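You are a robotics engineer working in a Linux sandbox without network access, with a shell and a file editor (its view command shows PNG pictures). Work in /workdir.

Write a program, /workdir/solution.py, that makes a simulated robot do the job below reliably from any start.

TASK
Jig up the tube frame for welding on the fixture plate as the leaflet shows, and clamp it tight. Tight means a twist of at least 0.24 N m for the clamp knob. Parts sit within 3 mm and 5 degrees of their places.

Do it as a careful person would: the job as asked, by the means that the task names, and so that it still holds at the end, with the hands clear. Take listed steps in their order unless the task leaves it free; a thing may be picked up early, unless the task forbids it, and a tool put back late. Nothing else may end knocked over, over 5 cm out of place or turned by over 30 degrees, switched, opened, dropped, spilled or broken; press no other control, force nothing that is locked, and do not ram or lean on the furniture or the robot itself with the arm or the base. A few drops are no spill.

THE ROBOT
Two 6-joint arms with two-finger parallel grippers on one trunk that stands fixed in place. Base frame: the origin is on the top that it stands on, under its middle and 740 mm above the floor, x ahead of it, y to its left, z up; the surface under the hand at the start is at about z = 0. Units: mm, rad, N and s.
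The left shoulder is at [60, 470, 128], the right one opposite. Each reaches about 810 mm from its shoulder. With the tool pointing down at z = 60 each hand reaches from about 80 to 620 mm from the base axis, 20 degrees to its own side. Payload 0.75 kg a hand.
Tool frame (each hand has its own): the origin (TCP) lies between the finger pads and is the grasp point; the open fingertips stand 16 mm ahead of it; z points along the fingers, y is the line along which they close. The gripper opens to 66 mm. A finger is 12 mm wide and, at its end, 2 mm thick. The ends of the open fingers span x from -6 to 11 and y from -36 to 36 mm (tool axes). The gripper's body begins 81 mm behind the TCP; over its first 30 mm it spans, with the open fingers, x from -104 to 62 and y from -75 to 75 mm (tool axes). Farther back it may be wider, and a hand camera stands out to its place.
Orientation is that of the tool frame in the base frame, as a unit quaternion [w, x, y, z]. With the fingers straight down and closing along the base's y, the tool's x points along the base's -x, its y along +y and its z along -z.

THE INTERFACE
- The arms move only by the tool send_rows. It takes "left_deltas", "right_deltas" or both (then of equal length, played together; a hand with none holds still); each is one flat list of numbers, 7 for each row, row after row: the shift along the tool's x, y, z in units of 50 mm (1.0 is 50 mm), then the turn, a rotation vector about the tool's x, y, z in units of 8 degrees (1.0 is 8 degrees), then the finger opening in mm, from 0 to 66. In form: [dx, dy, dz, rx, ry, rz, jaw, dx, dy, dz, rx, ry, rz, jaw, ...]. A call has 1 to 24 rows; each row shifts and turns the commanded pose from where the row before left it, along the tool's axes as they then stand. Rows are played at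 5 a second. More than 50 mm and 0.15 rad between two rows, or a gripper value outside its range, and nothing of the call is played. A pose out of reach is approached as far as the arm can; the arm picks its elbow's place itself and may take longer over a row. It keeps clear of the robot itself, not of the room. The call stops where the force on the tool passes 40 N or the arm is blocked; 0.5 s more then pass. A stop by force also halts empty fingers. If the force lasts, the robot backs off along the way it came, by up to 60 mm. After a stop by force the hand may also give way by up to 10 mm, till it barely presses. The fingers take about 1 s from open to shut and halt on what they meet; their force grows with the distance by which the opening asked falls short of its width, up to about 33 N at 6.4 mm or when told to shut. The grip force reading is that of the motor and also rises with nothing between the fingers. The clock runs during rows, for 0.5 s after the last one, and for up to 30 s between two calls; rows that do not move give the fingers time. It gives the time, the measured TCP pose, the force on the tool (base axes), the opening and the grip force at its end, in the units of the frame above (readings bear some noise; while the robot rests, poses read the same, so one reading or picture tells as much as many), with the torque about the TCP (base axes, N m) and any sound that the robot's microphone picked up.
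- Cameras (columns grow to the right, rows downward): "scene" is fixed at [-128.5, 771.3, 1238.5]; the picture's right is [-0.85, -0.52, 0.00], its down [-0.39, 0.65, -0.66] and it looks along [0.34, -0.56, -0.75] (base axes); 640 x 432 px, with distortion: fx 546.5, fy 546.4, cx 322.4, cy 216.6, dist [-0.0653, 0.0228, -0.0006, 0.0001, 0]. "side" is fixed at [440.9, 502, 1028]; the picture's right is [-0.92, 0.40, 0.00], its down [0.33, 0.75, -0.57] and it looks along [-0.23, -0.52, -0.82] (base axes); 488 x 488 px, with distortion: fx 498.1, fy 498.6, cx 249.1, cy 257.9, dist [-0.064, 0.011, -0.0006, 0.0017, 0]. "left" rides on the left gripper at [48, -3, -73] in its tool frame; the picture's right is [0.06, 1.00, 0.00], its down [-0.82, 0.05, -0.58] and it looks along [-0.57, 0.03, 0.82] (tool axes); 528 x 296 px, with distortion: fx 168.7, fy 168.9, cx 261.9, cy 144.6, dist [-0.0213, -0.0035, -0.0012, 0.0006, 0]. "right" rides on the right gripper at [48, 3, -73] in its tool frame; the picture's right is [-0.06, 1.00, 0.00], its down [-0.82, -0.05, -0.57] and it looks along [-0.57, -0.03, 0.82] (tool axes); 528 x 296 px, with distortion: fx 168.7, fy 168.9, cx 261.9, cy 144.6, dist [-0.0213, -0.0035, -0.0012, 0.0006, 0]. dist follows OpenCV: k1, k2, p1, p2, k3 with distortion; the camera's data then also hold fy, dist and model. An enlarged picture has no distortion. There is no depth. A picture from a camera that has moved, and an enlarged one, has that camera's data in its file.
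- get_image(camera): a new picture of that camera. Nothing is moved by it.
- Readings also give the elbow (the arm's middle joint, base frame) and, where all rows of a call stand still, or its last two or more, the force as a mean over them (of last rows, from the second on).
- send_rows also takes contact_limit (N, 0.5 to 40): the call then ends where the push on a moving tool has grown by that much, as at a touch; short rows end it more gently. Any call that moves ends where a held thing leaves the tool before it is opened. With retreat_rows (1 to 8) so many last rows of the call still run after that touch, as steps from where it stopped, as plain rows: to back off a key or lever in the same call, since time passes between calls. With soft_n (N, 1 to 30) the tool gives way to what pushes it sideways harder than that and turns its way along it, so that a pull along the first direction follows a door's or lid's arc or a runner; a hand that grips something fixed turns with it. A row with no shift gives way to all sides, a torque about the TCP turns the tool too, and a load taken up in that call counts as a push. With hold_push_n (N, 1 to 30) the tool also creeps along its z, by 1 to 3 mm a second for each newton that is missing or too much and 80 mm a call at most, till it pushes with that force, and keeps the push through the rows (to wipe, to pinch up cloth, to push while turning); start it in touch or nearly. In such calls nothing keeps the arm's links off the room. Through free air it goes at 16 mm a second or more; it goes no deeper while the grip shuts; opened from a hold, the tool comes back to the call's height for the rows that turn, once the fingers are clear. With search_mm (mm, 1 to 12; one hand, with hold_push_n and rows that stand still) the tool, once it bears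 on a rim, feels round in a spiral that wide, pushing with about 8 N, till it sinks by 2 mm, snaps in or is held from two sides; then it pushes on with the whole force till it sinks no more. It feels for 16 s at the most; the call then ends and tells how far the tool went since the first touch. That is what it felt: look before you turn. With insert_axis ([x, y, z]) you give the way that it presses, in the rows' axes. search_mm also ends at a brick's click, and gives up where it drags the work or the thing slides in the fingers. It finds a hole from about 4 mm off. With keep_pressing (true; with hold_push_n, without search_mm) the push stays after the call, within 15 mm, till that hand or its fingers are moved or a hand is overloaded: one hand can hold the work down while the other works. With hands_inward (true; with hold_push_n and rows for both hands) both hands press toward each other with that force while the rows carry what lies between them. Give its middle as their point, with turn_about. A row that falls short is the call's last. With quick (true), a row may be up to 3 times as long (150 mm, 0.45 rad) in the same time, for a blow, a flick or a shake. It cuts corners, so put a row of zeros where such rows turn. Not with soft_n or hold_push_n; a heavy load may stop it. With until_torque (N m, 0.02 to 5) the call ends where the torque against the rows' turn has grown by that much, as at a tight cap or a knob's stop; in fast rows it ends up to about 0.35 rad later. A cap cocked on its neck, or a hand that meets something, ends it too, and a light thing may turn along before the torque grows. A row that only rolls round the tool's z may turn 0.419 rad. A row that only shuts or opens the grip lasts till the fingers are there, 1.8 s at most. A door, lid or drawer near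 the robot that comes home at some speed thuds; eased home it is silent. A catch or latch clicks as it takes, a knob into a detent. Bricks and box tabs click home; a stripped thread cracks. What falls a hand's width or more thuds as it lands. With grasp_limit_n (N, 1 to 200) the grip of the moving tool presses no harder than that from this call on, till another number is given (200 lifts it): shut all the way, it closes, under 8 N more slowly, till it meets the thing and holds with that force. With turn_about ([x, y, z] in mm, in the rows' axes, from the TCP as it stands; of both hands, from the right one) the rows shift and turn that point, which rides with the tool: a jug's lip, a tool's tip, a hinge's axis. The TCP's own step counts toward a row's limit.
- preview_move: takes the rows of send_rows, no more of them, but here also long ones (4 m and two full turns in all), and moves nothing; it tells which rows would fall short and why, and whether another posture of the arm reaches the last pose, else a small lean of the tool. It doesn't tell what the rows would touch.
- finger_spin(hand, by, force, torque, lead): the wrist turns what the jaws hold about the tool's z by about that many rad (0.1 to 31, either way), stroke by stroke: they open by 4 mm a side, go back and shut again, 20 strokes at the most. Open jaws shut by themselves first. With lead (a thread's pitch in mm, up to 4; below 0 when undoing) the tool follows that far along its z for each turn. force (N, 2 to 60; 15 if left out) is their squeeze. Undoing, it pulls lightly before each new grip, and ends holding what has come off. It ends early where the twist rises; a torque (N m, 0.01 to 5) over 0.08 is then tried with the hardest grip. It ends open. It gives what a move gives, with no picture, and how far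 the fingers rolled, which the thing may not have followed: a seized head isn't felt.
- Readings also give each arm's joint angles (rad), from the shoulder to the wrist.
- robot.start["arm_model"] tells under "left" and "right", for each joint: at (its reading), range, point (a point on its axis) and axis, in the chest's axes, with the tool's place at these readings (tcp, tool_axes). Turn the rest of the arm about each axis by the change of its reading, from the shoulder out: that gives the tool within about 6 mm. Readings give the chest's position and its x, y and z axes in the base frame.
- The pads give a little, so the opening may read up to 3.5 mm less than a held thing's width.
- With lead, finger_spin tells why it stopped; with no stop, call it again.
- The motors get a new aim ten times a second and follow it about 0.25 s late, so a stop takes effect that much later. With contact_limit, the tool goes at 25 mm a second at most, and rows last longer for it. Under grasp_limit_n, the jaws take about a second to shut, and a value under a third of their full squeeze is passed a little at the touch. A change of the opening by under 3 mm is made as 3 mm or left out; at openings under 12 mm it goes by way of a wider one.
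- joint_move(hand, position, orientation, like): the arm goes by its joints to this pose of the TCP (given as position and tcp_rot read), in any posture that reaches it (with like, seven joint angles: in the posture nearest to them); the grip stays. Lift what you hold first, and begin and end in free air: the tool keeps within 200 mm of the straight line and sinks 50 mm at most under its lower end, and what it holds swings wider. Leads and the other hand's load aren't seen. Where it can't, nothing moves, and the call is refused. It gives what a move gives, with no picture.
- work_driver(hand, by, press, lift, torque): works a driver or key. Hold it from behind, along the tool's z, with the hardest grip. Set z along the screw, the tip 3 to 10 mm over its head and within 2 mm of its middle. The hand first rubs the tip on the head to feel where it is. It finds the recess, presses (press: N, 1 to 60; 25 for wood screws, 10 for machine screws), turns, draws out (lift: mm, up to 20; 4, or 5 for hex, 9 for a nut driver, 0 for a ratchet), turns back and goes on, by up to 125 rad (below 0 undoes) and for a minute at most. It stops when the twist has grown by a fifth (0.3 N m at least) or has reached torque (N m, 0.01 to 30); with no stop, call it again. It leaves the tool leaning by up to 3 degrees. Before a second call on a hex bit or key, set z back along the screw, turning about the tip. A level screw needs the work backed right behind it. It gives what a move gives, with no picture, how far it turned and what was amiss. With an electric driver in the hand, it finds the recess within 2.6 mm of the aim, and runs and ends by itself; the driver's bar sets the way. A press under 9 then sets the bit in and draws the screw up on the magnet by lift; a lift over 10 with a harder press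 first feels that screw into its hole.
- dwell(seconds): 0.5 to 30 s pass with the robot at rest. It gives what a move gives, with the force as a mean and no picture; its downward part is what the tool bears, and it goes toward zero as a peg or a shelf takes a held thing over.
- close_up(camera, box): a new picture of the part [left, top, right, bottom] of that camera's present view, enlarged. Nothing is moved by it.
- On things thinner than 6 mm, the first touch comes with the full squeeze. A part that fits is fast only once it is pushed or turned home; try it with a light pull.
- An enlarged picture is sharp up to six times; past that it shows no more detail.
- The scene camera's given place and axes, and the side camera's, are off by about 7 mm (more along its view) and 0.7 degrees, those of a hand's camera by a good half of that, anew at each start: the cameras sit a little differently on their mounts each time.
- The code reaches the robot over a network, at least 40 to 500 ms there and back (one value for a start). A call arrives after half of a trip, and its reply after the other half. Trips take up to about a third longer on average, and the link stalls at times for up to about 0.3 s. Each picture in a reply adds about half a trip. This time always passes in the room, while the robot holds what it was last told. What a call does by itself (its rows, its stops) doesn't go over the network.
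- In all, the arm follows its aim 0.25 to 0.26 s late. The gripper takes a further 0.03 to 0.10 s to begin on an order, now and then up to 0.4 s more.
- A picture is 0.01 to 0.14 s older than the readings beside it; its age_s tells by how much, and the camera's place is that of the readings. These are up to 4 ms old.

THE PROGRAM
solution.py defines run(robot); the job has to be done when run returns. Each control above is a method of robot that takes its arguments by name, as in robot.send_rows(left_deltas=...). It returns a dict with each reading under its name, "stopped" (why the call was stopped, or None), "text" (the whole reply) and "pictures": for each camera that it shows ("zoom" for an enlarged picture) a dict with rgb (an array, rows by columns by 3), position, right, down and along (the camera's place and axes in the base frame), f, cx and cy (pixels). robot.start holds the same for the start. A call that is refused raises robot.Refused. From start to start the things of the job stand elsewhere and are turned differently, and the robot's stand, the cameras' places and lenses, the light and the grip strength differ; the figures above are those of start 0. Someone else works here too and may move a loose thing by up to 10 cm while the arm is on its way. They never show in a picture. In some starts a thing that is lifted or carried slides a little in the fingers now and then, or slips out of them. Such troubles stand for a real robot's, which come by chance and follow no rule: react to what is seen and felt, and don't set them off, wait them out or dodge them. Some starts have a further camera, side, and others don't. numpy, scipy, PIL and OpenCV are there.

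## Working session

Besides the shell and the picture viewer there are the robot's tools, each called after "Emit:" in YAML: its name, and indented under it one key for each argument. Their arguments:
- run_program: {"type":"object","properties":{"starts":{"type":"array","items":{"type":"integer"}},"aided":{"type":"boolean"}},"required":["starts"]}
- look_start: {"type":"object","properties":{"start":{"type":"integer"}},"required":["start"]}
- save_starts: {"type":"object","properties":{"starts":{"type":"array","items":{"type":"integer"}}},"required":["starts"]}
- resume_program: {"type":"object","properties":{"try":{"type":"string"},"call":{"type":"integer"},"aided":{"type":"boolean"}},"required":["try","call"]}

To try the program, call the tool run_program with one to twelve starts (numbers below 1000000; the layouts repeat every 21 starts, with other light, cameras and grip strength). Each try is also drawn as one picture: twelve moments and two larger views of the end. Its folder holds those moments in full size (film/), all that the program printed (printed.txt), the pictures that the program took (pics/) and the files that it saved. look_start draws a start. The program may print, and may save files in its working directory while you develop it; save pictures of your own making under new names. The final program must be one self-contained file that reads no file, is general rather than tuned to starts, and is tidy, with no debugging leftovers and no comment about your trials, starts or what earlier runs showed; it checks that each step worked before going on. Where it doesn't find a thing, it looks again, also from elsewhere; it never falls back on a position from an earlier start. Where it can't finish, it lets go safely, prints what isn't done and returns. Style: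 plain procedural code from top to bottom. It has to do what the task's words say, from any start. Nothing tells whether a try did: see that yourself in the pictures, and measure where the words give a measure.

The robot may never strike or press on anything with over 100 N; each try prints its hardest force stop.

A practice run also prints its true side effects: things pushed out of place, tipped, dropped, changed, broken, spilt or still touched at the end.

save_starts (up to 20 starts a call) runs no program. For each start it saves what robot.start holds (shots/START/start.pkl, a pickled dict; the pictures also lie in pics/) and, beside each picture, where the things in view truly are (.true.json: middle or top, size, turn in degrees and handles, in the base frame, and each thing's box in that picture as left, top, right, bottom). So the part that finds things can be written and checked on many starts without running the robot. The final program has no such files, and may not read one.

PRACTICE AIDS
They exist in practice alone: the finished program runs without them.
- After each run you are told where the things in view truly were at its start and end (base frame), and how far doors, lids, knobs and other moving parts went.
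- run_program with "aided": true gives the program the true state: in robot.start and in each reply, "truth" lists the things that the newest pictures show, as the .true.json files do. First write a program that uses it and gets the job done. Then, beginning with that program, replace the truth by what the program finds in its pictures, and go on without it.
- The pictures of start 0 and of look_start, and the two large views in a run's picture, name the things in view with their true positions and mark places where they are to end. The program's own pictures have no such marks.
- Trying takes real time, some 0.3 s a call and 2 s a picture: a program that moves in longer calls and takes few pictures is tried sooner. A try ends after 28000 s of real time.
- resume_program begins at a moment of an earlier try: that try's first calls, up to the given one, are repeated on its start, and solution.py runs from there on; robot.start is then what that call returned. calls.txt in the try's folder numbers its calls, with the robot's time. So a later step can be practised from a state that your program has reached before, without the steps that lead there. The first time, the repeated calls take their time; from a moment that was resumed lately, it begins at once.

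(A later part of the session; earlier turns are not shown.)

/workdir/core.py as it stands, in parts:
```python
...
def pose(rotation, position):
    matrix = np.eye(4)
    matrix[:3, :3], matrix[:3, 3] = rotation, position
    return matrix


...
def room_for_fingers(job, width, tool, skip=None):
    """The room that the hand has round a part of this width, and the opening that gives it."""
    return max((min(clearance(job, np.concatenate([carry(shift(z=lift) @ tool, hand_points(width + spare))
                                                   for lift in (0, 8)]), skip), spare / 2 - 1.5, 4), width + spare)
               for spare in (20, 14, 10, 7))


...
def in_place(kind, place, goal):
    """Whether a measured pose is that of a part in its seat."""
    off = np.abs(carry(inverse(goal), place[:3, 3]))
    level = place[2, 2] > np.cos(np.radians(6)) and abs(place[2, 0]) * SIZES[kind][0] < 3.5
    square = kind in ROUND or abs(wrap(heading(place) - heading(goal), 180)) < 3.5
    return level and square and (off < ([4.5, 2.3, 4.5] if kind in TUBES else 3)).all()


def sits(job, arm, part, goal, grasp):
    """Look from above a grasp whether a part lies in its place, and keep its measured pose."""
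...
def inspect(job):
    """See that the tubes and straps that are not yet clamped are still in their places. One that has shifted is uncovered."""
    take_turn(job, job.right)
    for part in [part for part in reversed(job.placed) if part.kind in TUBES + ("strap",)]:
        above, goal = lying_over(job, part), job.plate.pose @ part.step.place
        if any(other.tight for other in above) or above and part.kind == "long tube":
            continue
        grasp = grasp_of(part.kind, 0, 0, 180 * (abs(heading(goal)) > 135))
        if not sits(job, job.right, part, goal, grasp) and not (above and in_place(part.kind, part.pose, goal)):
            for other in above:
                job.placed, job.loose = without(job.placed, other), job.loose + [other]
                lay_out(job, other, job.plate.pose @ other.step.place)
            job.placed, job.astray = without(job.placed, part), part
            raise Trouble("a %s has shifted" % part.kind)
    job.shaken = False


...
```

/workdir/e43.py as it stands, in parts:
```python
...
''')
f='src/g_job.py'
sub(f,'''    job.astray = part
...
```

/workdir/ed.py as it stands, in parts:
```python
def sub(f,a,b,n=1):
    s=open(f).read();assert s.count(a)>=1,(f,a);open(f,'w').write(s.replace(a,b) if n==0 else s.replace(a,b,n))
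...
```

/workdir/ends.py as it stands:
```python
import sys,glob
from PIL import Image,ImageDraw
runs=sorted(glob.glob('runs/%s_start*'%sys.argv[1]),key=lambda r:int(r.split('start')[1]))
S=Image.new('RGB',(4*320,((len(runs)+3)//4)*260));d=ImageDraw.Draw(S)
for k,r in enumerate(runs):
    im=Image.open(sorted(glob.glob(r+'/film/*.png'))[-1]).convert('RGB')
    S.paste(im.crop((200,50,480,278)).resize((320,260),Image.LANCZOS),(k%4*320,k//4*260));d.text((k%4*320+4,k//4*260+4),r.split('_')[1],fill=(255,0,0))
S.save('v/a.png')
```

```bash
cd /workdir && sed -n 296,362p src/f_hand.py; cat t8.py; cat ed.py; cat final.py; cat head.txt
```

```text
    tool = place @ grasp
    level = shift(*place[:3, 3]) @ turn(z=facing(tool))
    for higher in range(0, 41, 10):
        goal = shift(z=50 + 0.25 * SIZES[kind][0] + higher) @ tool
        camera = carry(inverse(level) @ goal, arm.mount[:3, 3])
        first_seen = camera[0] + camera[2] * np.tan(np.radians(3) - np.arcsin(-level[:3, 0] @ goal[:3, 2]))
        backs = [shift(*level[:3, 0] * share * min(0, -SIZES[kind][0] - 5 - first_seen)) @ goal for share in (1, 0.5, 0)]
        goal = next((back for back in backs if angles_for(arm, back) is not None), goal)
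        if room_among(job.placed, carry(goal, hand_points(44))) > 12:
            break
    return within_reach(arm, goal)


def sink_to(arm, tool, push):
    """Make up what friction holds back on the way down to a pose, short of a push of so many newtons.
    Gives how far the tool then stays above it."""
    for _ in range(3):
        short = miss(where(arm), tool)[2]
        if short < 1.2 or arm.push > push:
            break
        play(arm, [shift(z=-min(short, 4)) @ arm.aim] * 3)
    return miss(where(arm), tool)[2]


def reach_down(arm, tool, height):
    """Come down on a grasp from a height above it."""
    move(arm, shift(z=height) @ tool, pace=12, rest=2)
    if np.linalg.norm(miss(tool, where(arm))[:2]) > 1.3:
        move(arm, shift(z=height - 4) @ tool, pace=12, rest=2)
    move(arm, tool, pace=8, rest=2, learn=False)
    if sink_to(arm, tool, 12) > 3.5:
        raise Trouble("something is in the way of the fingers")


def has_moved(view, kind, place, others):
    """Whether the colour of a bar shows it shifted along its length from a pose."""
    length = SIZES[kind][0]
    points = carry(place, np.outer(np.arange(-length - 100, length + 100), [1, 0, 0]))
    like = likeness(sample(view.image, project(view, points)[None])[0], view.white, kind) - 0.5
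    covered = np.convolve(like * visible(view, points, others, 5), np.ones(2 * length), "valid")
    return covered.max() > covered[94:107].max() + 2


def shut_on(arm, part, grasp):
    """Shut the fingers on a part and reckon how it lies in them. Gives a view of it."""
    play(arm, [arm.aim], jaw=0)
    if abs(arm.gap - span(part.kind, grasp) + 1) > 3:
        raise Trouble("the fingers missed the " + part.kind)
    off = six_of(inverse(where(arm)) @ part.pose @ grasp)
    DEBUG("grasp", part.kind, off * [1, 1, 1, 57, 57, 57], arm.gap, "pitch %.0f yaw %.0f" % (np.degrees(np.arccos(-grasp[2, 2])), facing(where(arm))))
    arm.grip = nudge(off * [1, 0, 1, 0, 1, 0]) @ inverse(grasp)
    return look_at(arm, outline(part.kind, held_pose(arm)), 10)


def pick_up(job, arm, part, goal):
    """Take a part so that it can be set down at the goal. Gives the goal, turned to suit the grip."""
    take_turn(job, arm)
    arm.trim = np.eye(4)
    plan = plan_grasp(job, arm, part, goal)
    for _ in range(3):
        if plan is None:
            raise Trouble("there is no room to take the " + part.kind)
        job.trying = tool = part.pose @ plan[0]
        travel(job, arm, viewpoint(job, arm, part.kind, part.pose, plan[0]), max(plan[1], 44))
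        if not examine(job, arm, part):
            raise Trouble("the %s is not where it was" % part.kind)
        plan = plan_grasp(job, arm, part, goal, like=tool)
# nominal first plans over all logged layouts: which grasps are chosen (body check by a rough model)
import pickle,sys,glob,collections,numpy as np
import core
from core import *
core.DEBUG=lambda *a:None
core.clear_of_body=lambda *a:True
seen=set()
for f in sorted(glob.glob('runs/050_*/state_00.pkl')+glob.glob('runs/03[67]_*/state_00.pkl')):
    run=f.split('/')[1];lay=int(run.split('start')[1])%21
    if lay in seen: continue
    seen.add(lay);job,n=pickle.load(open(f,'rb'));arm=job.right;out=[]
    for t in job.loose+[job.plate]: t.solids=SHAPES[t.kind].solids
    for step in STEPS[:8]+STEPS[13:]:
        goal=job.plate.pose@step.place;parts=[p for p in job.loose if p.kind==step.kind]
        if not parts: continue
        part=min(parts,key=lambda p:np.linalg.norm(p.pose[:2,3]-goal[:2,3]));plan=plan_grasp(job,arm,part,goal)
        if plan is None: out.append(step.kind[:3]+' NONE')
        else:
            tool=part.pose@plan[0];out.append('%.0f/%.0f'%(facing(tool),np.degrees(np.arccos(-tool[2,2]))))
            for name,T in (('view',viewpoint(job,arm,part.kind,part.pose,plan[0])),('sits',viewpoint(job,arm,part.kind,plan[2],plan[0]))):
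                if angles_for(arm,T) is None: out.append(name+'!')
        job.loose=without(job.loose,part);job.placed.append(thing(step.kind,goal))
    print(lay,' '.join(out),flush=True)
def sub(f,a,b,n=1):
    s=open(f).read();assert s.count(a)>=1,(f,a);open(f,'w').write(s.replace(a,b) if n==0 else s.replace(a,b,n))
def cut(f,a,b,new):
    s=open(f).read();i=s.index(a);j=s.index(b,i+1) if b else len(s);open(f,'w').write(s[:i]+new+s[j:])
import glob,re,ast
text=''.join(open(f).read() for f in sorted(glob.glob('src/*.py')))
text=''.join(l for l in text.splitlines(True) if not re.match(r'\s*(DEBUG|ON_TROUBLE)\(',l))
text=open('head.txt').read()+text+'''

def run(robot):
    finish(new_job(robot))
'''
tree=ast.parse(text)
open('solution.py','w').write(text)
names=[n.name for n in tree.body if isinstance(n,ast.FunctionDef)]+[t.id for n in tree.body if isinstance(n,ast.Assign) for t in ast.walk(n.targets[0]) if isinstance(t,ast.Name)]
print('unused',[n for n in names if len(re.findall(r'\b%s\b'%n,text))<2],'twice',{n for n in names if names.count(n)>1})
print(len(text.splitlines()),'lines; longer than 130:',[i+1 for i,l in enumerate(text.splitlines()) if len(l)>130])
"""Jig up the tube frame on the fixture plate as the leaflet shows, and clamp it.

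Both arms first calibrate themselves and their cameras on the plate's grid of holes. Each part is then found by its
colour, measured by its edges, gripped, measured again in the fingers, led into its seat and checked there: stops,
fences, long tubes, short tubes, straps, knobs. The right arm does the seating; the left passes it what lies too far
off. A part that slips or is moved is sought anew, and a bar that has toppled is righted from hand to hand.
Lengths are in mm, and poses are 4 x 4 matrices in the base frame.
"""
```

```bash
cd /workdir && grep -n "strap" src/c_parts.py | head; cat src/*.py > core.py && mkdir -p /tmp/old && cp core.py t8.py /tmp/old/ && ln -sfn /workdir/runs /tmp/old/runs && cat > e45.py <<'EOF'
from ed import *
sub('src/f_hand.py',"for lift in (0, 8)]), skip)","for lift in (0, 8, 19, 30)]), skip)")
sub('src/g_job.py',"""        if not sits(job, job.right, part, goal, grasp) and not (above and in_place(part.kind, part.pose, goal)):
""","""        seated = sits(job, job.right, part, goal, grasp)
        if above and part.kind == "strap":  # On its knob's shaft it can only swivel.
            part.pose[:3, 3] = goal[:3, 3]
        if not seated and not (above and in_place(part.kind, part.pose, goal)):
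""")
EOF
python3 e45.py && cat src/*.py > core.py && (cd /tmp/old && time timeout 280 python3 t8.py > /tmp/t8_old.txt 2>&1 &) ; time timeout 280 python3 t8.py > /tmp/t8_new.txt 2>&1; sleep 3; diff /tmp/t8_old.txt /tmp/t8_new.txt; wc -l /tmp/t8_*.txt
```

```text
52:    "strap": bar(85, 11, 10, [circle(5.85, z) for z in (0, -10)]),
  21 /tmp/t8_new.txt
  21 /tmp/t8_old.txt
  42 total
real	0m27.251s
user	0m26.187s
sys	0m0.127s

real	0m33.994s
user	0m33.545s
sys	0m0.115s
```

```bash
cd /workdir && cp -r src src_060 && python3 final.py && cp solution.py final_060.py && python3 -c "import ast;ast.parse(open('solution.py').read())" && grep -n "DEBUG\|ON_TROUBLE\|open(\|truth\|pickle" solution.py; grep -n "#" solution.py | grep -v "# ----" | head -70
```

```text
unused ['run'] twice set()
1963 lines; longer than 130: []
99:# What a plan leaves unused of each joint's range (rad), and of the room between the arm and the wall (mm).
102:# How far each joint stays off its command (rad): by friction after it has turned down (first row) and up (second row),
103:# and by the arm's weight.
108:# What is calibrated for each arm, with the spread expected of it.
582:# The origin of each thing is the middle of its top, and its x runs along its length.
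691:# Poses from which each arm sights the plate: the tool's place from the plate's middle, then yaw, pitch and roll.
735:# Half length, half width and the height of the top where each kind of part is laid out.
898:# The strips of the bench, each with the arm that looks at it and the way its camera faces.
908:# The face of the leaflet's board, which leans back behind the plate.
1096:# How far under a part's top the middle of the pads goes, and the grips to try: place along the part and pitch.
1104:# Further grips for a part that has gone astray, and how much higher a tube may be taken where there is little room.
1107:# A bar swings down in the fingers when its half length times the grip's distance from its middle is more than this.
1109:# How thick a knob's shaft is, how far under the head it is taken, and with which pitches.
1544:# The tilt of a round part that lies on its side, and the height of its coloured body's middle then.
1718:# The ways into the seats. Each row gives the place of the part's leading end along, across and above its seat (mm),
1719:# then the part's tilt and turn about that end (degrees). A tube passes one obstacle at a time and leans on it to
1720:# gain room for the next; a knob first goes through the hole of its strap.
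1729:# The leaflet's steps: each part with the place of its top on the plate, its turn and its way in.
1885:        if above and part.kind == "strap":  # On its knob's shaft it can only swivel.
```

Emit:
run_program:
  starts: [64,65,66,67,68,69,70,71,72,73,74,75]

```text
start 64: the program ran to its end; ended at 1451 s after 849 calls; force stops 0; side effects: none; picture: runs/065_start64/film.png
truly, at the start (base frame, mm): round stop middle [407.0, -391.0, 23.0], turned -82.0 degrees; round stop middle [415.0, -448.0, 23.0], turned -82.0 degrees; round stop middle [423.0, -504.0, 23.0], turned -82.0 degrees; round stop middle [462.0, -384.0, 23.0], turned -82.0 degrees; round stop middle [469.0, -440.0, 23.0], turned -82.0 degrees; round stop middle [477.0, -497.0, 23.0], turned -82.0 degrees; fence bar middle [288.0, -408.0, 20.0], turned -82.0 degrees; fence bar middle [296.0, -464.0, 20.0], turned -82.0 degrees; long tube middle [303.0, 2.0, 13.0], turned 0.0 degrees; long tube middle [290.0, 56.0, 13.0], turned -3.0 degrees; short tube middle [150.0, 113.0, 13.0], turned 2.0 degrees; short tube middle [432.0, 149.0, 13.0], turned -21.0 degrees; short tube middle [233.0, 188.0, 13.0], turned -12.0 degrees; clamp strap middle [465.0, -31.0, 5.0], turned -83.0 degrees; clamp strap middle [491.0, -219.0, 5.0], turned -86.0 degrees; clamp knob middle [260.0, -533.0, 41.0], turned -82.0 degrees
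truly, at the end (base frame, mm): round stop middle [400.0, -125.0, 35.0], turned -80.0 degrees; round stop middle [200.0, -125.0, 35.0], turned -124.0 degrees; round stop middle [401.0, -274.0, 35.0], turned 101.0 degrees; round stop middle [350.0, -225.0, 35.0], turned -81.0 degrees; round stop middle [250.0, -175.0, 35.0], turned -80.0 degrees; round stop middle [200.0, -275.0, 35.0], turned -81.0 degrees; fence bar middle [300.0, -75.0, 32.0], turned -90.0 degrees; fence bar middle [298.0, -329.0, 46.0], turned -92.0 degrees; long tube middle [376.0, -201.0, 45.0], turned -90.0 degrees; long tube middle [225.0, -199.0, 45.0], turned -90.0 degrees; short tube middle [302.0, -99.0, 45.0], turned 0.0 degrees; short tube middle [300.0, -302.0, 45.0], turned 0.0 degrees; short tube middle [301.0, -200.0, 45.0], turned 0.0 degrees; clamp strap middle [301.0, -124.0, 62.0], turned 0.0 degrees; clamp strap middle [300.0, -275.0, 62.0], turned 180.0 degrees; clamp knob middle [300.0, -275.0, 60.0], turned -101.0 degrees
Mishap: the stop slipped out of the fingers.
Mishap: the stop is not where it was.
Mishap: the stop slipped out of the fingers.
Mishap: the fence slipped out of the fingers.
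Mishap: the strap has been moved.
The frame is jigged up and clamped.

start 65: the program ran to its end; ended at 1096 s after 709 calls; force stops 0; side effects: none; picture: runs/065_start65/film.png
truly, at the start (base frame, mm): round stop middle [404.0, -407.0, 23.0], turned -90.0 degrees; round stop middle [403.0, -464.0, 23.0], turned -90.0 degrees; round stop middle [403.0, -521.0, 23.0], turned -90.0 degrees; round stop middle [459.0, -408.0, 23.0], turned -90.0 degrees; round stop middle [458.0, -465.0, 23.0], turned -90.0 degrees; round stop middle [458.0, -522.0, 23.0], turned -90.0 degrees; fence bar middle [284.0, -406.0, 20.0], turned -90.0 degrees; fence bar middle [283.0, -463.0, 20.0], turned -90.0 degrees; long tube middle [187.0, -33.0, 13.0], turned -2.0 degrees; long tube middle [279.0, 38.0, 13.0], turned -13.0 degrees; short tube middle [232.0, 116.0, 13.0], turned 4.0 degrees; short tube middle [420.0, 146.0, 13.0], turned -1.0 degrees; short tube middle [227.0, 184.0, 13.0], turned 2.0 degrees; clamp strap middle [462.0, -31.0, 5.0], turned -83.0 degrees; clamp strap middle [482.0, -252.0, 5.0], turned -96.0 degrees; clamp knob middle [238.0, -526.0, 41.0], turned -90.0 degrees
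truly, at the end (base frame, mm): round stop middle [400.0, -125.0, 35.0], turned -91.0 degrees; round stop middle [250.0, -175.0, 35.0], turned -91.0 degrees; round stop middle [400.0, -275.0, 35.0], turned -91.0 degrees; round stop middle [200.0, -125.0, 35.0], turned -91.0 degrees; round stop middle [350.0, -225.0, 35.0], turned -91.0 degrees; round stop middle [200.0, -275.0, 35.0], turned -91.0 degrees; fence bar middle [300.0, -75.0, 32.0], turned -90.0 degrees; fence bar middle [300.0, -325.0, 32.0], turned -90.0 degrees; long tube middle [376.0, -199.0, 45.0], turned -90.0 degrees; long tube middle [225.0, -199.0, 45.0], turned -90.0 degrees; short tube middle [300.0, -301.0, 45.0], turned 0.0 degrees; short tube middle [301.0, -200.0, 45.0], turned 0.0 degrees; short tube middle [300.0, -99.0, 45.0], turned 0.0 degrees; clamp strap middle [300.0, -276.0, 62.0], turned 0.0 degrees; clamp strap middle [300.0, -124.0, 62.0], turned 180.0 degrees; clamp knob middle [300.0, -275.0, 60.0], turned -132.0 degrees
Mishap: the strap is not where it was.
The frame is jigged up and clamped.

start 66: the program ran to its end; ended at 1023 s after 671 calls; force stops 0; side effects: none; picture: runs/065_start66/film.png
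truly, at the start (base frame, mm): round stop middle [374.0, -400.0, 23.0], turned -88.0 degrees; round stop middle [376.0, -457.0, 23.0], turned -88.0 degrees; round stop middle [377.0, -514.0, 23.0], turned -88.0 degrees; round stop middle [429.0, -398.0, 23.0], turned -88.0 degrees; round stop middle [431.0, -455.0, 23.0], turned -88.0 degrees; round stop middle [432.0, -512.0, 23.0], turned -88.0 degrees; fence bar middle [254.0, -403.0, 20.0], turned -88.0 degrees; fence bar middle [256.0, -460.0, 20.0], turned -88.0 degrees; long tube middle [289.0, -3.0, 13.0], turned 1.0 degrees; long tube middle [286.0, 58.0, 13.0], turned -3.0 degrees; short tube middle [207.0, 113.0, 13.0], turned 3.0 degrees; short tube middle [408.0, 136.0, 13.0], turned 22.0 degrees; short tube middle [275.0, 206.0, 13.0], turned 3.0 degrees; clamp strap middle [444.0, -21.0, 5.0], turned -94.0 degrees; clamp strap middle [479.0, -271.0, 5.0], turned -92.0 degrees; clamp knob middle [213.0, -524.0, 41.0], turned -88.0 degrees
truly, at the end (base frame, mm): round stop middle [200.0, -125.0, 35.0], turned -88.0 degrees; round stop middle [250.0, -175.0, 35.0], turned -88.0 degrees; round stop middle [200.0, -275.0, 35.0], turned -88.0 degrees; round stop middle [400.0, -125.0, 35.0], turned -88.0 degrees; round stop middle [350.0, -225.0, 35.0], turned -88.0 degrees; round stop middle [400.0, -275.0, 35.0], turned -89.0 degrees; fence bar middle [300.0, -75.0, 32.0], turned -90.0 degrees; fence bar middle [300.0, -325.0, 32.0], turned -90.0 degrees; long tube middle [376.0, -199.0, 45.0], turned 90.0 degrees; long tube middle [226.0, -199.0, 45.0], turned -90.0 degrees; short tube middle [302.0, -99.0, 45.0], turned 0.0 degrees; short tube middle [301.0, -301.0, 45.0], turned 0.0 degrees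; short tube middle [301.0, -199.0, 45.0], turned 0.0 degrees; clamp strap middle [300.0, -274.0, 62.0], turned 0.0 degrees; clamp strap middle [299.0, -124.0, 62.0], turned 180.0 degrees; clamp knob middle [300.0, -275.0, 60.0], turned -75.0 degrees
The frame is jigged up and clamped.

start 67: the program ran to its end; ended at 1211 s after 728 calls; force stops 0; side effects: none; picture: runs/065_start67/film.png
truly, at the start (base frame, mm): round stop middle [415.0, -420.0, 23.0], turned -87.0 degrees; round stop middle [418.0, -477.0, 23.0], turned -87.0 degrees; round stop middle [421.0, -533.0, 23.0], turned -87.0 degrees; round stop middle [470.0, -417.0, 23.0], turned -87.0 degrees; round stop middle [473.0, -473.0, 23.0], turned -87.0 degrees; round stop middle [476.0, -530.0, 23.0], turned -87.0 degrees; fence bar middle [295.0, -426.0, 20.0], turned -87.0 degrees; fence bar middle [298.0, -483.0, 20.0], turned -87.0 degrees; long tube middle [270.0, -11.0, 13.0], turned 2.0 degrees; long tube middle [278.0, 50.0, 13.0], turned 3.0 degrees; short tube middle [232.0, 105.0, 13.0], turned -3.0 degrees; short tube middle [383.0, 138.0, 13.0], turned 31.0 degrees; short tube middle [172.0, 162.0, 13.0], turned 8.0 degrees; clamp strap middle [481.0, -42.0, 5.0], turned -89.0 degrees; clamp strap middle [467.0, -234.0, 5.0], turned -98.0 degrees; clamp knob middle [257.0, -549.0, 41.0], turned -87.0 degrees
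truly, at the end (base frame, mm): round stop middle [400.0, -125.0, 35.0], turned -86.0 degrees; round stop middle [250.0, -175.0, 35.0], turned -87.0 degrees; round stop middle [400.0, -275.0, 35.0], turned -86.0 degrees; round stop middle [200.0, -125.0, 35.0], turned -87.0 degrees; round stop middle [350.0, -225.0, 35.0], turned -88.0 degrees; round stop middle [200.0, -275.0, 35.0], turned -86.0 degrees; fence bar middle [300.0, -75.0, 32.0], turned -90.0 degrees; fence bar middle [300.0, -325.0, 32.0], turned -90.0 degrees; long tube middle [376.0, -199.0, 45.0], turned 90.0 degrees; long tube middle [225.0, -199.0, 45.0], turned 90.0 degrees; short tube middle [299.0, -300.0, 45.0], turned 0.0 degrees; short tube middle [302.0, -199.0, 45.0], turned 0.0 degrees; short tube middle [302.0, -99.0, 45.0], turned 0.0 degrees; clamp strap middle [300.0, -124.0, 62.0], turned 0.0 degrees; clamp strap middle [300.0, -276.0, 62.0], turned 180.0 degrees; clamp knob middle [300.0, -275.0, 60.0], turned -104.0 degrees
Mishap: the fingers missed the short tube.
The frame is jigged up and clamped.

start 68: the program ran to its end; ended at 1283 s after 785 calls; force stops 0; side effects: none; picture: runs/065_start68/film.png
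truly, at the start (base frame, mm): round stop middle [409.0, -419.0, 23.0], turned -88.0 degrees; round stop middle [411.0, -476.0, 23.0], turned -88.0 degrees; round stop middle [413.0, -533.0, 23.0], turned -88.0 degrees; round stop middle [464.0, -417.0, 23.0], turned -88.0 degrees; round stop middle [466.0, -474.0, 23.0], turned -88.0 degrees; round stop middle [468.0, -531.0, 23.0], turned -88.0 degrees; fence bar middle [289.0, -423.0, 20.0], turned -88.0 degrees; fence bar middle [291.0, -480.0, 20.0], turned -88.0 degrees; long tube middle [288.0, -15.0, 13.0], turned 2.0 degrees; long tube middle [278.0, 48.0, 13.0], turned 7.0 degrees; short tube middle [192.0, 114.0, 13.0], turned -5.0 degrees; short tube middle [505.0, 81.0, 13.0], turned 3.0 degrees; short tube middle [346.0, 169.0, 13.0], turned 6.0 degrees; clamp strap middle [438.0, -48.0, 5.0], turned -88.0 degrees; clamp strap middle [473.0, -240.0, 5.0], turned -100.0 degrees; clamp knob middle [248.0, -545.0, 41.0], turned -88.0 degrees
truly, at the end (base frame, mm): round stop middle [400.0, -125.0, 35.0], turned -90.0 degrees; round stop middle [200.0, -275.0, 35.0], turned -89.0 degrees; round stop middle [350.0, -225.0, 35.0], turned -89.0 degrees; round stop middle [200.0, -125.0, 35.0], turned -83.0 degrees; round stop middle [250.0, -175.0, 35.0], turned -89.0 degrees; round stop middle [400.0, -275.0, 35.0], turned -88.0 degrees; fence bar middle [300.0, -75.0, 32.0], turned -90.0 degrees; fence bar middle [300.0, -325.0, 32.0], turned -90.0 degrees; long tube middle [376.0, -199.0, 45.0], turned 90.0 degrees; long tube middle [225.0, -199.0, 45.0], turned -90.0 degrees; short tube middle [301.0, -301.0, 45.0], turned 0.0 degrees; short tube middle [300.0, -199.0, 45.0], turned 0.0 degrees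; short tube middle [302.0, -99.0, 45.0], turned 0.0 degrees; clamp strap middle [301.0, -275.0, 62.0], turned 0.0 degrees; clamp strap middle [300.0, -125.0, 62.0], turned -180.0 degrees; clamp knob middle [300.0, -275.0, 60.0], turned -103.0 degrees
Mishap: the long tube has been moved.
Mishap: the long tube has been moved.
Mishap: the fingers missed the short tube.
The frame is jigged up and clamped.

start 69: the program ran to its end; ended at 1283 s after 695 calls; force stops 0; side effects: none; picture: runs/065_start69/film.png
truly, at the start (base frame, mm): round stop middle [424.0, -433.0, 23.0], turned -90.0 degrees; round stop middle [424.0, -490.0, 23.0], turned -90.0 degrees; round stop middle [424.0, -547.0, 23.0], turned -90.0 degrees; round stop middle [479.0, -433.0, 23.0], turned -90.0 degrees; round stop middle [479.0, -490.0, 23.0], turned -90.0 degrees; round stop middle [479.0, -547.0, 23.0], turned -90.0 degrees; fence bar middle [304.0, -434.0, 20.0], turned -90.0 degrees; fence bar middle [304.0, -491.0, 20.0], turned -90.0 degrees; long tube middle [309.0, 0.0, 13.0], turned -4.0 degrees; long tube middle [309.0, 54.0, 13.0], turned 0.0 degrees; short tube middle [228.0, 104.0, 13.0], turned -4.0 degrees; short tube middle [421.0, 135.0, 13.0], turned -2.0 degrees; short tube middle [160.0, 172.0, 13.0], turned 1.0 degrees; clamp strap middle [452.0, -44.0, 5.0], turned -89.0 degrees; clamp strap middle [471.0, -238.0, 5.0], turned -79.0 degrees; clamp knob middle [259.0, -554.0, 41.0], turned -90.0 degrees
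truly, at the end (base frame, mm): round stop middle [400.0, -125.0, 35.0], turned -88.0 degrees; round stop middle [250.0, -175.0, 35.0], turned -88.0 degrees; round stop middle [400.0, -275.0, 35.0], turned -89.0 degrees; round stop middle [200.0, -125.0, 35.0], turned -88.0 degrees; round stop middle [350.0, -225.0, 35.0], turned -89.0 degrees; round stop middle [200.0, -275.0, 35.0], turned -89.0 degrees; fence bar middle [300.0, -75.0, 32.0], turned -90.0 degrees; fence bar middle [300.0, -325.0, 32.0], turned -90.0 degrees; long tube middle [376.0, -201.0, 45.0], turned -90.0 degrees; long tube middle [225.0, -199.0, 45.0], turned 91.0 degrees; short tube middle [302.0, -300.0, 45.0], turned 0.0 degrees; short tube middle [302.0, -199.0, 45.0], turned 0.0 degrees; short tube middle [302.0, -99.0, 45.0], turned 0.0 degrees; clamp strap middle [300.0, -125.0, 62.0], turned 0.0 degrees; clamp strap middle [301.0, -276.0, 62.0], turned -180.0 degrees; clamp knob middle [300.0, -275.0, 60.0], turned -108.0 degrees
Mishap: the fingers missed the short tube.
The frame is jigged up and clamped.

start 70: the program ran to its end; ended at 1252 s after 657 calls; force stops 0; side effects: none; picture: runs/065_start70/film.png
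truly, at the start (base frame, mm): round stop middle [395.0, -400.0, 23.0], turned -89.0 degrees; round stop middle [397.0, -457.0, 23.0], turned -89.0 degrees; round stop middle [398.0, -514.0, 23.0], turned -89.0 degrees; round stop middle [450.0, -398.0, 23.0], turned -89.0 degrees; round stop middle [452.0, -455.0, 23.0], turned -89.0 degrees; round stop middle [453.0, -512.0, 23.0], turned -89.0 degrees; fence bar middle [275.0, -402.0, 20.0], turned -89.0 degrees; fence bar middle [277.0, -459.0, 20.0], turned -89.0 degrees; long tube middle [246.0, -14.0, 13.0], turned 1.0 degrees; long tube middle [282.0, 36.0, 13.0], turned -2.0 degrees; short tube middle [255.0, 98.0, 13.0], turned -10.0 degrees; short tube middle [472.0, 121.0, 13.0], turned -14.0 degrees; short tube middle [181.0, 193.0, 13.0], turned 4.0 degrees; clamp strap middle [486.0, -27.0, 5.0], turned -86.0 degrees; clamp strap middle [481.0, -245.0, 5.0], turned -98.0 degrees; clamp knob middle [233.0, -523.0, 41.0], turned -89.0 degrees
truly, at the end (base frame, mm): round stop middle [400.0, -125.0, 35.0], turned -88.0 degrees; round stop middle [250.0, -175.0, 35.0], turned -87.0 degrees; round stop middle [400.0, -275.0, 35.0], turned -88.0 degrees; round stop middle [200.0, -125.0, 35.0], turned -88.0 degrees; round stop middle [350.0, -225.0, 35.0], turned -88.0 degrees; round stop middle [200.0, -275.0, 35.0], turned -88.0 degrees; fence bar middle [300.0, -75.0, 32.0], turned -90.0 degrees; fence bar middle [300.0, -325.0, 32.0], turned -90.0 degrees; long tube middle [376.0, -199.0, 45.0], turned 90.0 degrees; long tube middle [225.0, -201.0, 45.0], turned -90.0 degrees; short tube middle [302.0, -301.0, 45.0], turned 0.0 degrees; short tube middle [300.0, -200.0, 45.0], turned 1.0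 degrees; short tube middle [301.0, -99.0, 45.0], turned 0.0 degrees; clamp strap middle [300.0, -124.0, 62.0], turned 0.0 degrees; clamp strap middle [301.0, -275.0, 62.0], turned -180.0 degrees; clamp knob middle [300.0, -275.0, 60.0], turned -138.0 degrees
The frame is jigged up and clamped.

start 71: the program ran to its end; ended at 1110 s after 681 calls; force stops 0; side effects: none; picture: runs/065_start71/film.png
truly, at the start (base frame, mm): round stop middle [385.0, -422.0, 23.0], turned -93.0 degrees; round stop middle [382.0, -479.0, 23.0], turned -93.0 degrees; round stop middle [380.0, -536.0, 23.0], turned -93.0 degrees; round stop middle [440.0, -425.0, 23.0], turned -93.0 degrees; round stop middle [437.0, -482.0, 23.0], turned -93.0 degrees; round stop middle [435.0, -539.0, 23.0], turned -93.0 degrees; fence bar middle [265.0, -417.0, 20.0], turned -93.0 degrees; fence bar middle [262.0, -474.0, 20.0], turned -93.0 degrees; long tube middle [187.0, -11.0, 13.0], turned 6.0 degrees; long tube middle [242.0, 45.0, 13.0], turned -2.0 degrees; short tube middle [197.0, 115.0, 13.0], turned 6.0 degrees; short tube middle [403.0, 122.0, 13.0], turned -26.0 degrees; short tube middle [320.0, 211.0, 13.0], turned -8.0 degrees; clamp strap middle [459.0, -52.0, 5.0], turned -82.0 degrees; clamp strap middle [468.0, -264.0, 5.0], turned -84.0 degrees; clamp knob middle [215.0, -535.0, 41.0], turned -93.0 degrees
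truly, at the end (base frame, mm): round stop middle [400.0, -125.0, 35.0], turned -94.0 degrees; round stop middle [250.0, -175.0, 35.0], turned -94.0 degrees; round stop middle [400.0, -275.0, 35.0], turned -94.0 degrees; round stop middle [200.0, -125.0, 35.0], turned -94.0 degrees; round stop middle [350.0, -225.0, 35.0], turned -97.0 degrees; round stop middle [200.0, -275.0, 35.0], turned -93.0 degrees; fence bar middle [300.0, -75.0, 32.0], turned -90.0 degrees; fence bar middle [300.0, -325.0, 32.0], turned -90.0 degrees; long tube middle [376.0, -200.0, 45.0], turned 90.0 degrees; long tube middle [225.0, -200.0, 45.0], turned -89.0 degrees; short tube middle [301.0, -300.0, 45.0], turned 0.0 degrees; short tube middle [302.0, -200.0, 45.0], turned 0.0 degrees; short tube middle [301.0, -99.0, 45.0], turned 0.0 degrees; clamp strap middle [301.0, -124.0, 62.0], turned 180.0 degrees; clamp strap middle [300.0, -275.0, 62.0], turned -180.0 degrees; clamp knob middle [300.0, -275.0, 60.0], turned -86.0 degrees
The frame is jigged up and clamped.

start 72: the program ran to its end; ended at 1052 s after 672 calls; force stops 0; side effects: none; picture: runs/065_start72/film.png
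truly, at the start (base frame, mm): round stop middle [421.0, -416.0, 23.0], turned -90.0 degrees; round stop middle [421.0, -473.0, 23.0], turned -90.0 degrees; round stop middle [420.0, -530.0, 23.0], turned -90.0 degrees; round stop middle [476.0, -416.0, 23.0], turned -90.0 degrees; round stop middle [476.0, -473.0, 23.0], turned -90.0 degrees; round stop middle [475.0, -530.0, 23.0], turned -90.0 degrees; fence bar middle [301.0, -415.0, 20.0], turned -90.0 degrees; fence bar middle [301.0, -472.0, 20.0], turned -90.0 degrees; long tube middle [222.0, -13.0, 13.0], turned -4.0 degrees; long tube middle [282.0, 53.0, 13.0], turned 4.0 degrees; short tube middle [241.0, 114.0, 13.0], turned 2.0 degrees; short tube middle [382.0, 142.0, 13.0], turned -1.0 degrees; short tube middle [224.0, 185.0, 13.0], turned 13.0 degrees; clamp strap middle [465.0, -42.0, 5.0], turned -90.0 degrees; clamp strap middle [474.0, -286.0, 5.0], turned -95.0 degrees; clamp knob middle [255.0, -535.0, 41.0], turned -90.0 degrees
truly, at the end (base frame, mm): round stop middle [400.0, -125.0, 35.0], turned -90.0 degrees; round stop middle [250.0, -175.0, 35.0], turned -90.0 degrees; round stop middle [400.0, -275.0, 35.0], turned -89.0 degrees; round stop middle [200.0, -125.0, 35.0], turned -88.0 degrees; round stop middle [350.0, -225.0, 35.0], turned -90.0 degrees; round stop middle [200.0, -275.0, 35.0], turned -90.0 degrees; fence bar middle [300.0, -75.0, 32.0], turned -90.0 degrees; fence bar middle [300.0, -325.0, 32.0], turned -90.0 degrees; long tube middle [376.0, -199.0, 45.0], turned -90.0 degrees; long tube middle [225.0, -199.0, 45.0], turned 91.0 degrees; short tube middle [302.0, -301.0, 45.0], turned 0.0 degrees; short tube middle [301.0, -199.0, 45.0], turned 0.0 degrees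; short tube middle [302.0, -100.0, 45.0], turned 0.0 degrees; clamp strap middle [300.0, -275.0, 62.0], turned 180.0 degrees; clamp strap middle [300.0, -124.0, 62.0], turned 180.0 degrees; clamp knob middle [300.0, -275.0, 60.0], turned -114.0 degrees
Mishap: the strap is not where it was.
The frame is jigged up and clamped.

start 73: the program ran to its end; ended at 1546 s after 772 calls; force stops 0; side effects: none; picture: runs/065_start73/film.png
truly, at the start (base frame, mm): round stop middle [384.0, -409.0, 23.0], turned -95.0 degrees; round stop middle [379.0, -466.0, 23.0], turned -95.0 degrees; round stop middle [374.0, -523.0, 23.0], turned -95.0 degrees; round stop middle [439.0, -414.0, 23.0], turned -95.0 degrees; round stop middle [434.0, -471.0, 23.0], turned -95.0 degrees; round stop middle [429.0, -528.0, 23.0], turned -95.0 degrees; fence bar middle [264.0, -399.0, 20.0], turned -95.0 degrees; fence bar middle [259.0, -456.0, 20.0], turned -95.0 degrees; long tube middle [320.0, 8.0, 13.0], turned -1.0 degrees; long tube middle [279.0, 56.0, 13.0], turned 1.0 degrees; short tube middle [233.0, 101.0, 13.0], turned -1.0 degrees; short tube middle [416.0, 132.0, 13.0], turned 12.0 degrees; short tube middle [148.0, 147.0, 13.0], turned 4.0 degrees; clamp strap middle [487.0, -30.0, 5.0], turned -84.0 degrees; clamp strap middle [464.0, -224.0, 5.0], turned -106.0 degrees; clamp knob middle [209.0, -515.0, 41.0], turned -95.0 degrees
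truly, at the end (base frame, mm): round stop middle [400.0, -125.0, 35.0], turned -96.0 degrees; round stop middle [250.0, -175.0, 35.0], turned -94.0 degrees; round stop middle [401.0, -275.0, 35.0], turned -101.0 degrees; round stop middle [200.0, -125.0, 35.0], turned -95.0 degrees; round stop middle [350.0, -225.0, 35.0], turned -94.0 degrees; round stop middle [200.0, -275.0, 35.0], turned -98.0 degrees; fence bar middle [300.0, -325.0, 32.0], turned -90.0 degrees; fence bar middle [300.0, -75.0, 32.0], turned -90.0 degrees; long tube middle [376.0, -200.0, 45.0], turned -90.0 degrees; long tube middle [225.0, -200.0, 45.0], turned -90.0 degrees; short tube middle [302.0, -301.0, 45.0], turned 0.0 degrees; short tube middle [300.0, -200.0, 45.0], turned 0.0 degrees; short tube middle [300.0, -99.0, 45.0], turned 0.0 degrees; clamp strap middle [300.0, -125.0, 62.0], turned 0.0 degrees; clamp strap middle [300.0, -275.0, 62.0], turned 0.0 degrees; clamp knob middle [300.0, -275.0, 60.0], turned -108.0 degrees
Mishap: the long tube slipped out of the fingers.
Mishap: the long tube slipped out of the fingers.
The frame is jigged up and clamped.

start 74: the program ran to its end; ended at 1141 s after 695 calls; force stops 0; side effects: none; picture: runs/065_start74/film.png
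truly, at the start (base frame, mm): round stop middle [421.0, -405.0, 23.0], turned -90.0 degrees; round stop middle [421.0, -462.0, 23.0], turned -90.0 degrees; round stop middle [421.0, -519.0, 23.0], turned -90.0 degrees; round stop middle [476.0, -404.0, 23.0], turned -90.0 degrees; round stop middle [476.0, -461.0, 23.0], turned -90.0 degrees; round stop middle [476.0, -518.0, 23.0], turned -90.0 degrees; fence bar middle [301.0, -405.0, 20.0], turned -90.0 degrees; fence bar middle [301.0, -462.0, 20.0], turned -90.0 degrees; long tube middle [283.0, 4.0, 13.0], turned 2.0 degrees; long tube middle [299.0, 56.0, 13.0], turned 3.0 degrees; short tube middle [153.0, 113.0, 13.0], turned -1.0 degrees; short tube middle [323.0, 117.0, 13.0], turned 0.0 degrees; short tube middle [252.0, 207.0, 13.0], turned -1.0 degrees; clamp strap middle [472.0, -31.0, 5.0], turned -84.0 degrees; clamp strap middle [475.0, -230.0, 5.0], turned -90.0 degrees; clamp knob middle [256.0, -525.0, 41.0], turned -90.0 degrees
truly, at the end (base frame, mm): round stop middle [400.0, -125.0, 35.0], turned -92.0 degrees; round stop middle [250.0, -175.0, 35.0], turned -91.0 degrees; round stop middle [400.0, -275.0, 35.0], turned -92.0 degrees; round stop middle [200.0, -125.0, 35.0], turned -83.0 degrees; round stop middle [350.0, -225.0, 35.0], turned -91.0 degrees; round stop middle [200.0, -275.0, 35.0], turned -90.0 degrees; fence bar middle [300.0, -75.0, 32.0], turned -90.0 degrees; fence bar middle [300.0, -325.0, 32.0], turned -90.0 degrees; long tube middle [376.0, -200.0, 45.0], turned 90.0 degrees; long tube middle [224.0, -201.0, 45.0], turned 90.0 degrees; short tube middle [300.0, -199.0, 45.0], turned 0.0 degrees; short tube middle [300.0, -301.0, 45.0], turned 0.0 degrees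; short tube middle [301.0, -99.0, 45.0], turned 0.0 degrees; clamp strap middle [300.0, -124.0, 62.0], turned 0.0 degrees; clamp strap middle [300.0, -275.0, 62.0], turned -180.0 degrees; clamp knob middle [300.0, -275.0, 60.0], turned -109.0 degrees
Mishap: something is in the way of the fingers.
Mishap: the strap is not where it was.
The frame is jigged up and clamped.

start 75: the program ran to its end; ended at 1219 s after 704 calls; force stops 0; side effects: none; picture: runs/065_start75/film.png
truly, at the start (base frame, mm): round stop middle [388.0, -394.0, 23.0], turned -88.0 degrees; round stop middle [390.0, -451.0, 23.0], turned -88.0 degrees; round stop middle [391.0, -508.0, 23.0], turned -88.0 degrees; round stop middle [443.0, -392.0, 23.0], turned -88.0 degrees; round stop middle [445.0, -449.0, 23.0], turned -88.0 degrees; round stop middle [446.0, -506.0, 23.0], turned -88.0 degrees; fence bar middle [268.0, -397.0, 20.0], turned -88.0 degrees; fence bar middle [270.0, -454.0, 20.0], turned -88.0 degrees; long tube middle [286.0, -9.0, 13.0], turned 5.0 degrees; long tube middle [297.0, 55.0, 13.0], turned -2.0 degrees; short tube middle [250.0, 104.0, 13.0], turned 4.0 degrees; short tube middle [416.0, 137.0, 13.0], turned -12.0 degrees; short tube middle [317.0, 214.0, 13.0], turned 6.0 degrees; clamp strap middle [474.0, -44.0, 5.0], turned -84.0 degrees; clamp strap middle [466.0, -254.0, 5.0], turned -88.0 degrees; clamp knob middle [226.0, -518.0, 41.0], turned -88.0 degrees
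truly, at the end (base frame, mm): round stop middle [400.0, -125.0, 35.0], turned -88.0 degrees; round stop middle [250.0, -175.0, 35.0], turned -89.0 degrees; round stop middle [400.0, -275.0, 35.0], turned -89.0 degrees; round stop middle [200.0, -125.0, 35.0], turned -88.0 degrees; round stop middle [350.0, -225.0, 35.0], turned -89.0 degrees; round stop middle [200.0, -275.0, 35.0], turned -89.0 degrees; fence bar middle [300.0, -75.0, 32.0], turned -90.0 degrees; fence bar middle [300.0, -325.0, 32.0], turned -90.0 degrees; long tube middle [376.0, -199.0, 45.0], turned 90.0 degrees; long tube middle [225.0, -199.0, 45.0], turned -89.0 degrees; short tube middle [301.0, -301.0, 45.0], turned 0.0 degrees; short tube middle [301.0, -99.0, 45.0], turned 0.0 degrees; short tube middle [300.0, -201.0, 45.0], turned 0.0 degrees; clamp strap middle [300.0, -124.0, 62.0], turned 0.0 degrees; clamp strap middle [300.0, -275.0, 62.0], turned 180.0 degrees; clamp knob middle [300.0, -275.0, 60.0], turned -122.0 degrees
Mishap: the long tube has been moved.
The frame is jigged up and clamped.
```

```bash
cd /workdir && python3 ends.py 065; cat pl.py; ls runs/065_start64 | head; ls runs/065_start64/pics | wc -l; cat runs/065_start64/printed.txt | head -30; sed -n 1,5p runs/065_start64/calls.txt | cut -c1-300
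```

```text
import glob,json,os,sys,numpy as np
def listing(run):
    calls=[l.split() for l in open('runs/%s/calls.txt'%run)]
    pc=[c for c in calls if c[3] in('get_image','close_up')]
    fs=sorted([f for f in glob.glob('runs/%s/pics/*.json'%run) if not os.path.basename(f).startswith('000')],key=lambda f:int(os.path.basename(f).split('_')[0]))
    return [(int(c[0]),float(c[1]),f[:-5]+'.png',json.load(open(f))) for c,f in zip(pc,fs)]
if __name__=='__main__':
    last=None
    for n,t,f,j in listing(sys.argv[1]):
        if float(sys.argv[2])<=t<=float(sys.argv[3]):
            p=np.round(j['position']).astype(int)
            if last is None or np.abs(p-last).max()>0: print('\n',n,int(t),p,end=' ')
            print(os.path.basename(f)[:-4],end=' ');last=p
calls.txt
film
film.png
pics
printed.txt
solution.py
450
Mishap: the stop slipped out of the fingers.
Mishap: the stop is not where it was.
Mishap: the stop slipped out of the fingers.
Mishap: the fence slipped out of the fingers.
Mishap: the strap has been moved.
The frame is jigged up and clamped.
1 0.8 s joint_move
2 1.6 s joint_move
3 3.0 s send_rows
4 5.8 s send_rows
5 5.9 s get_image
```

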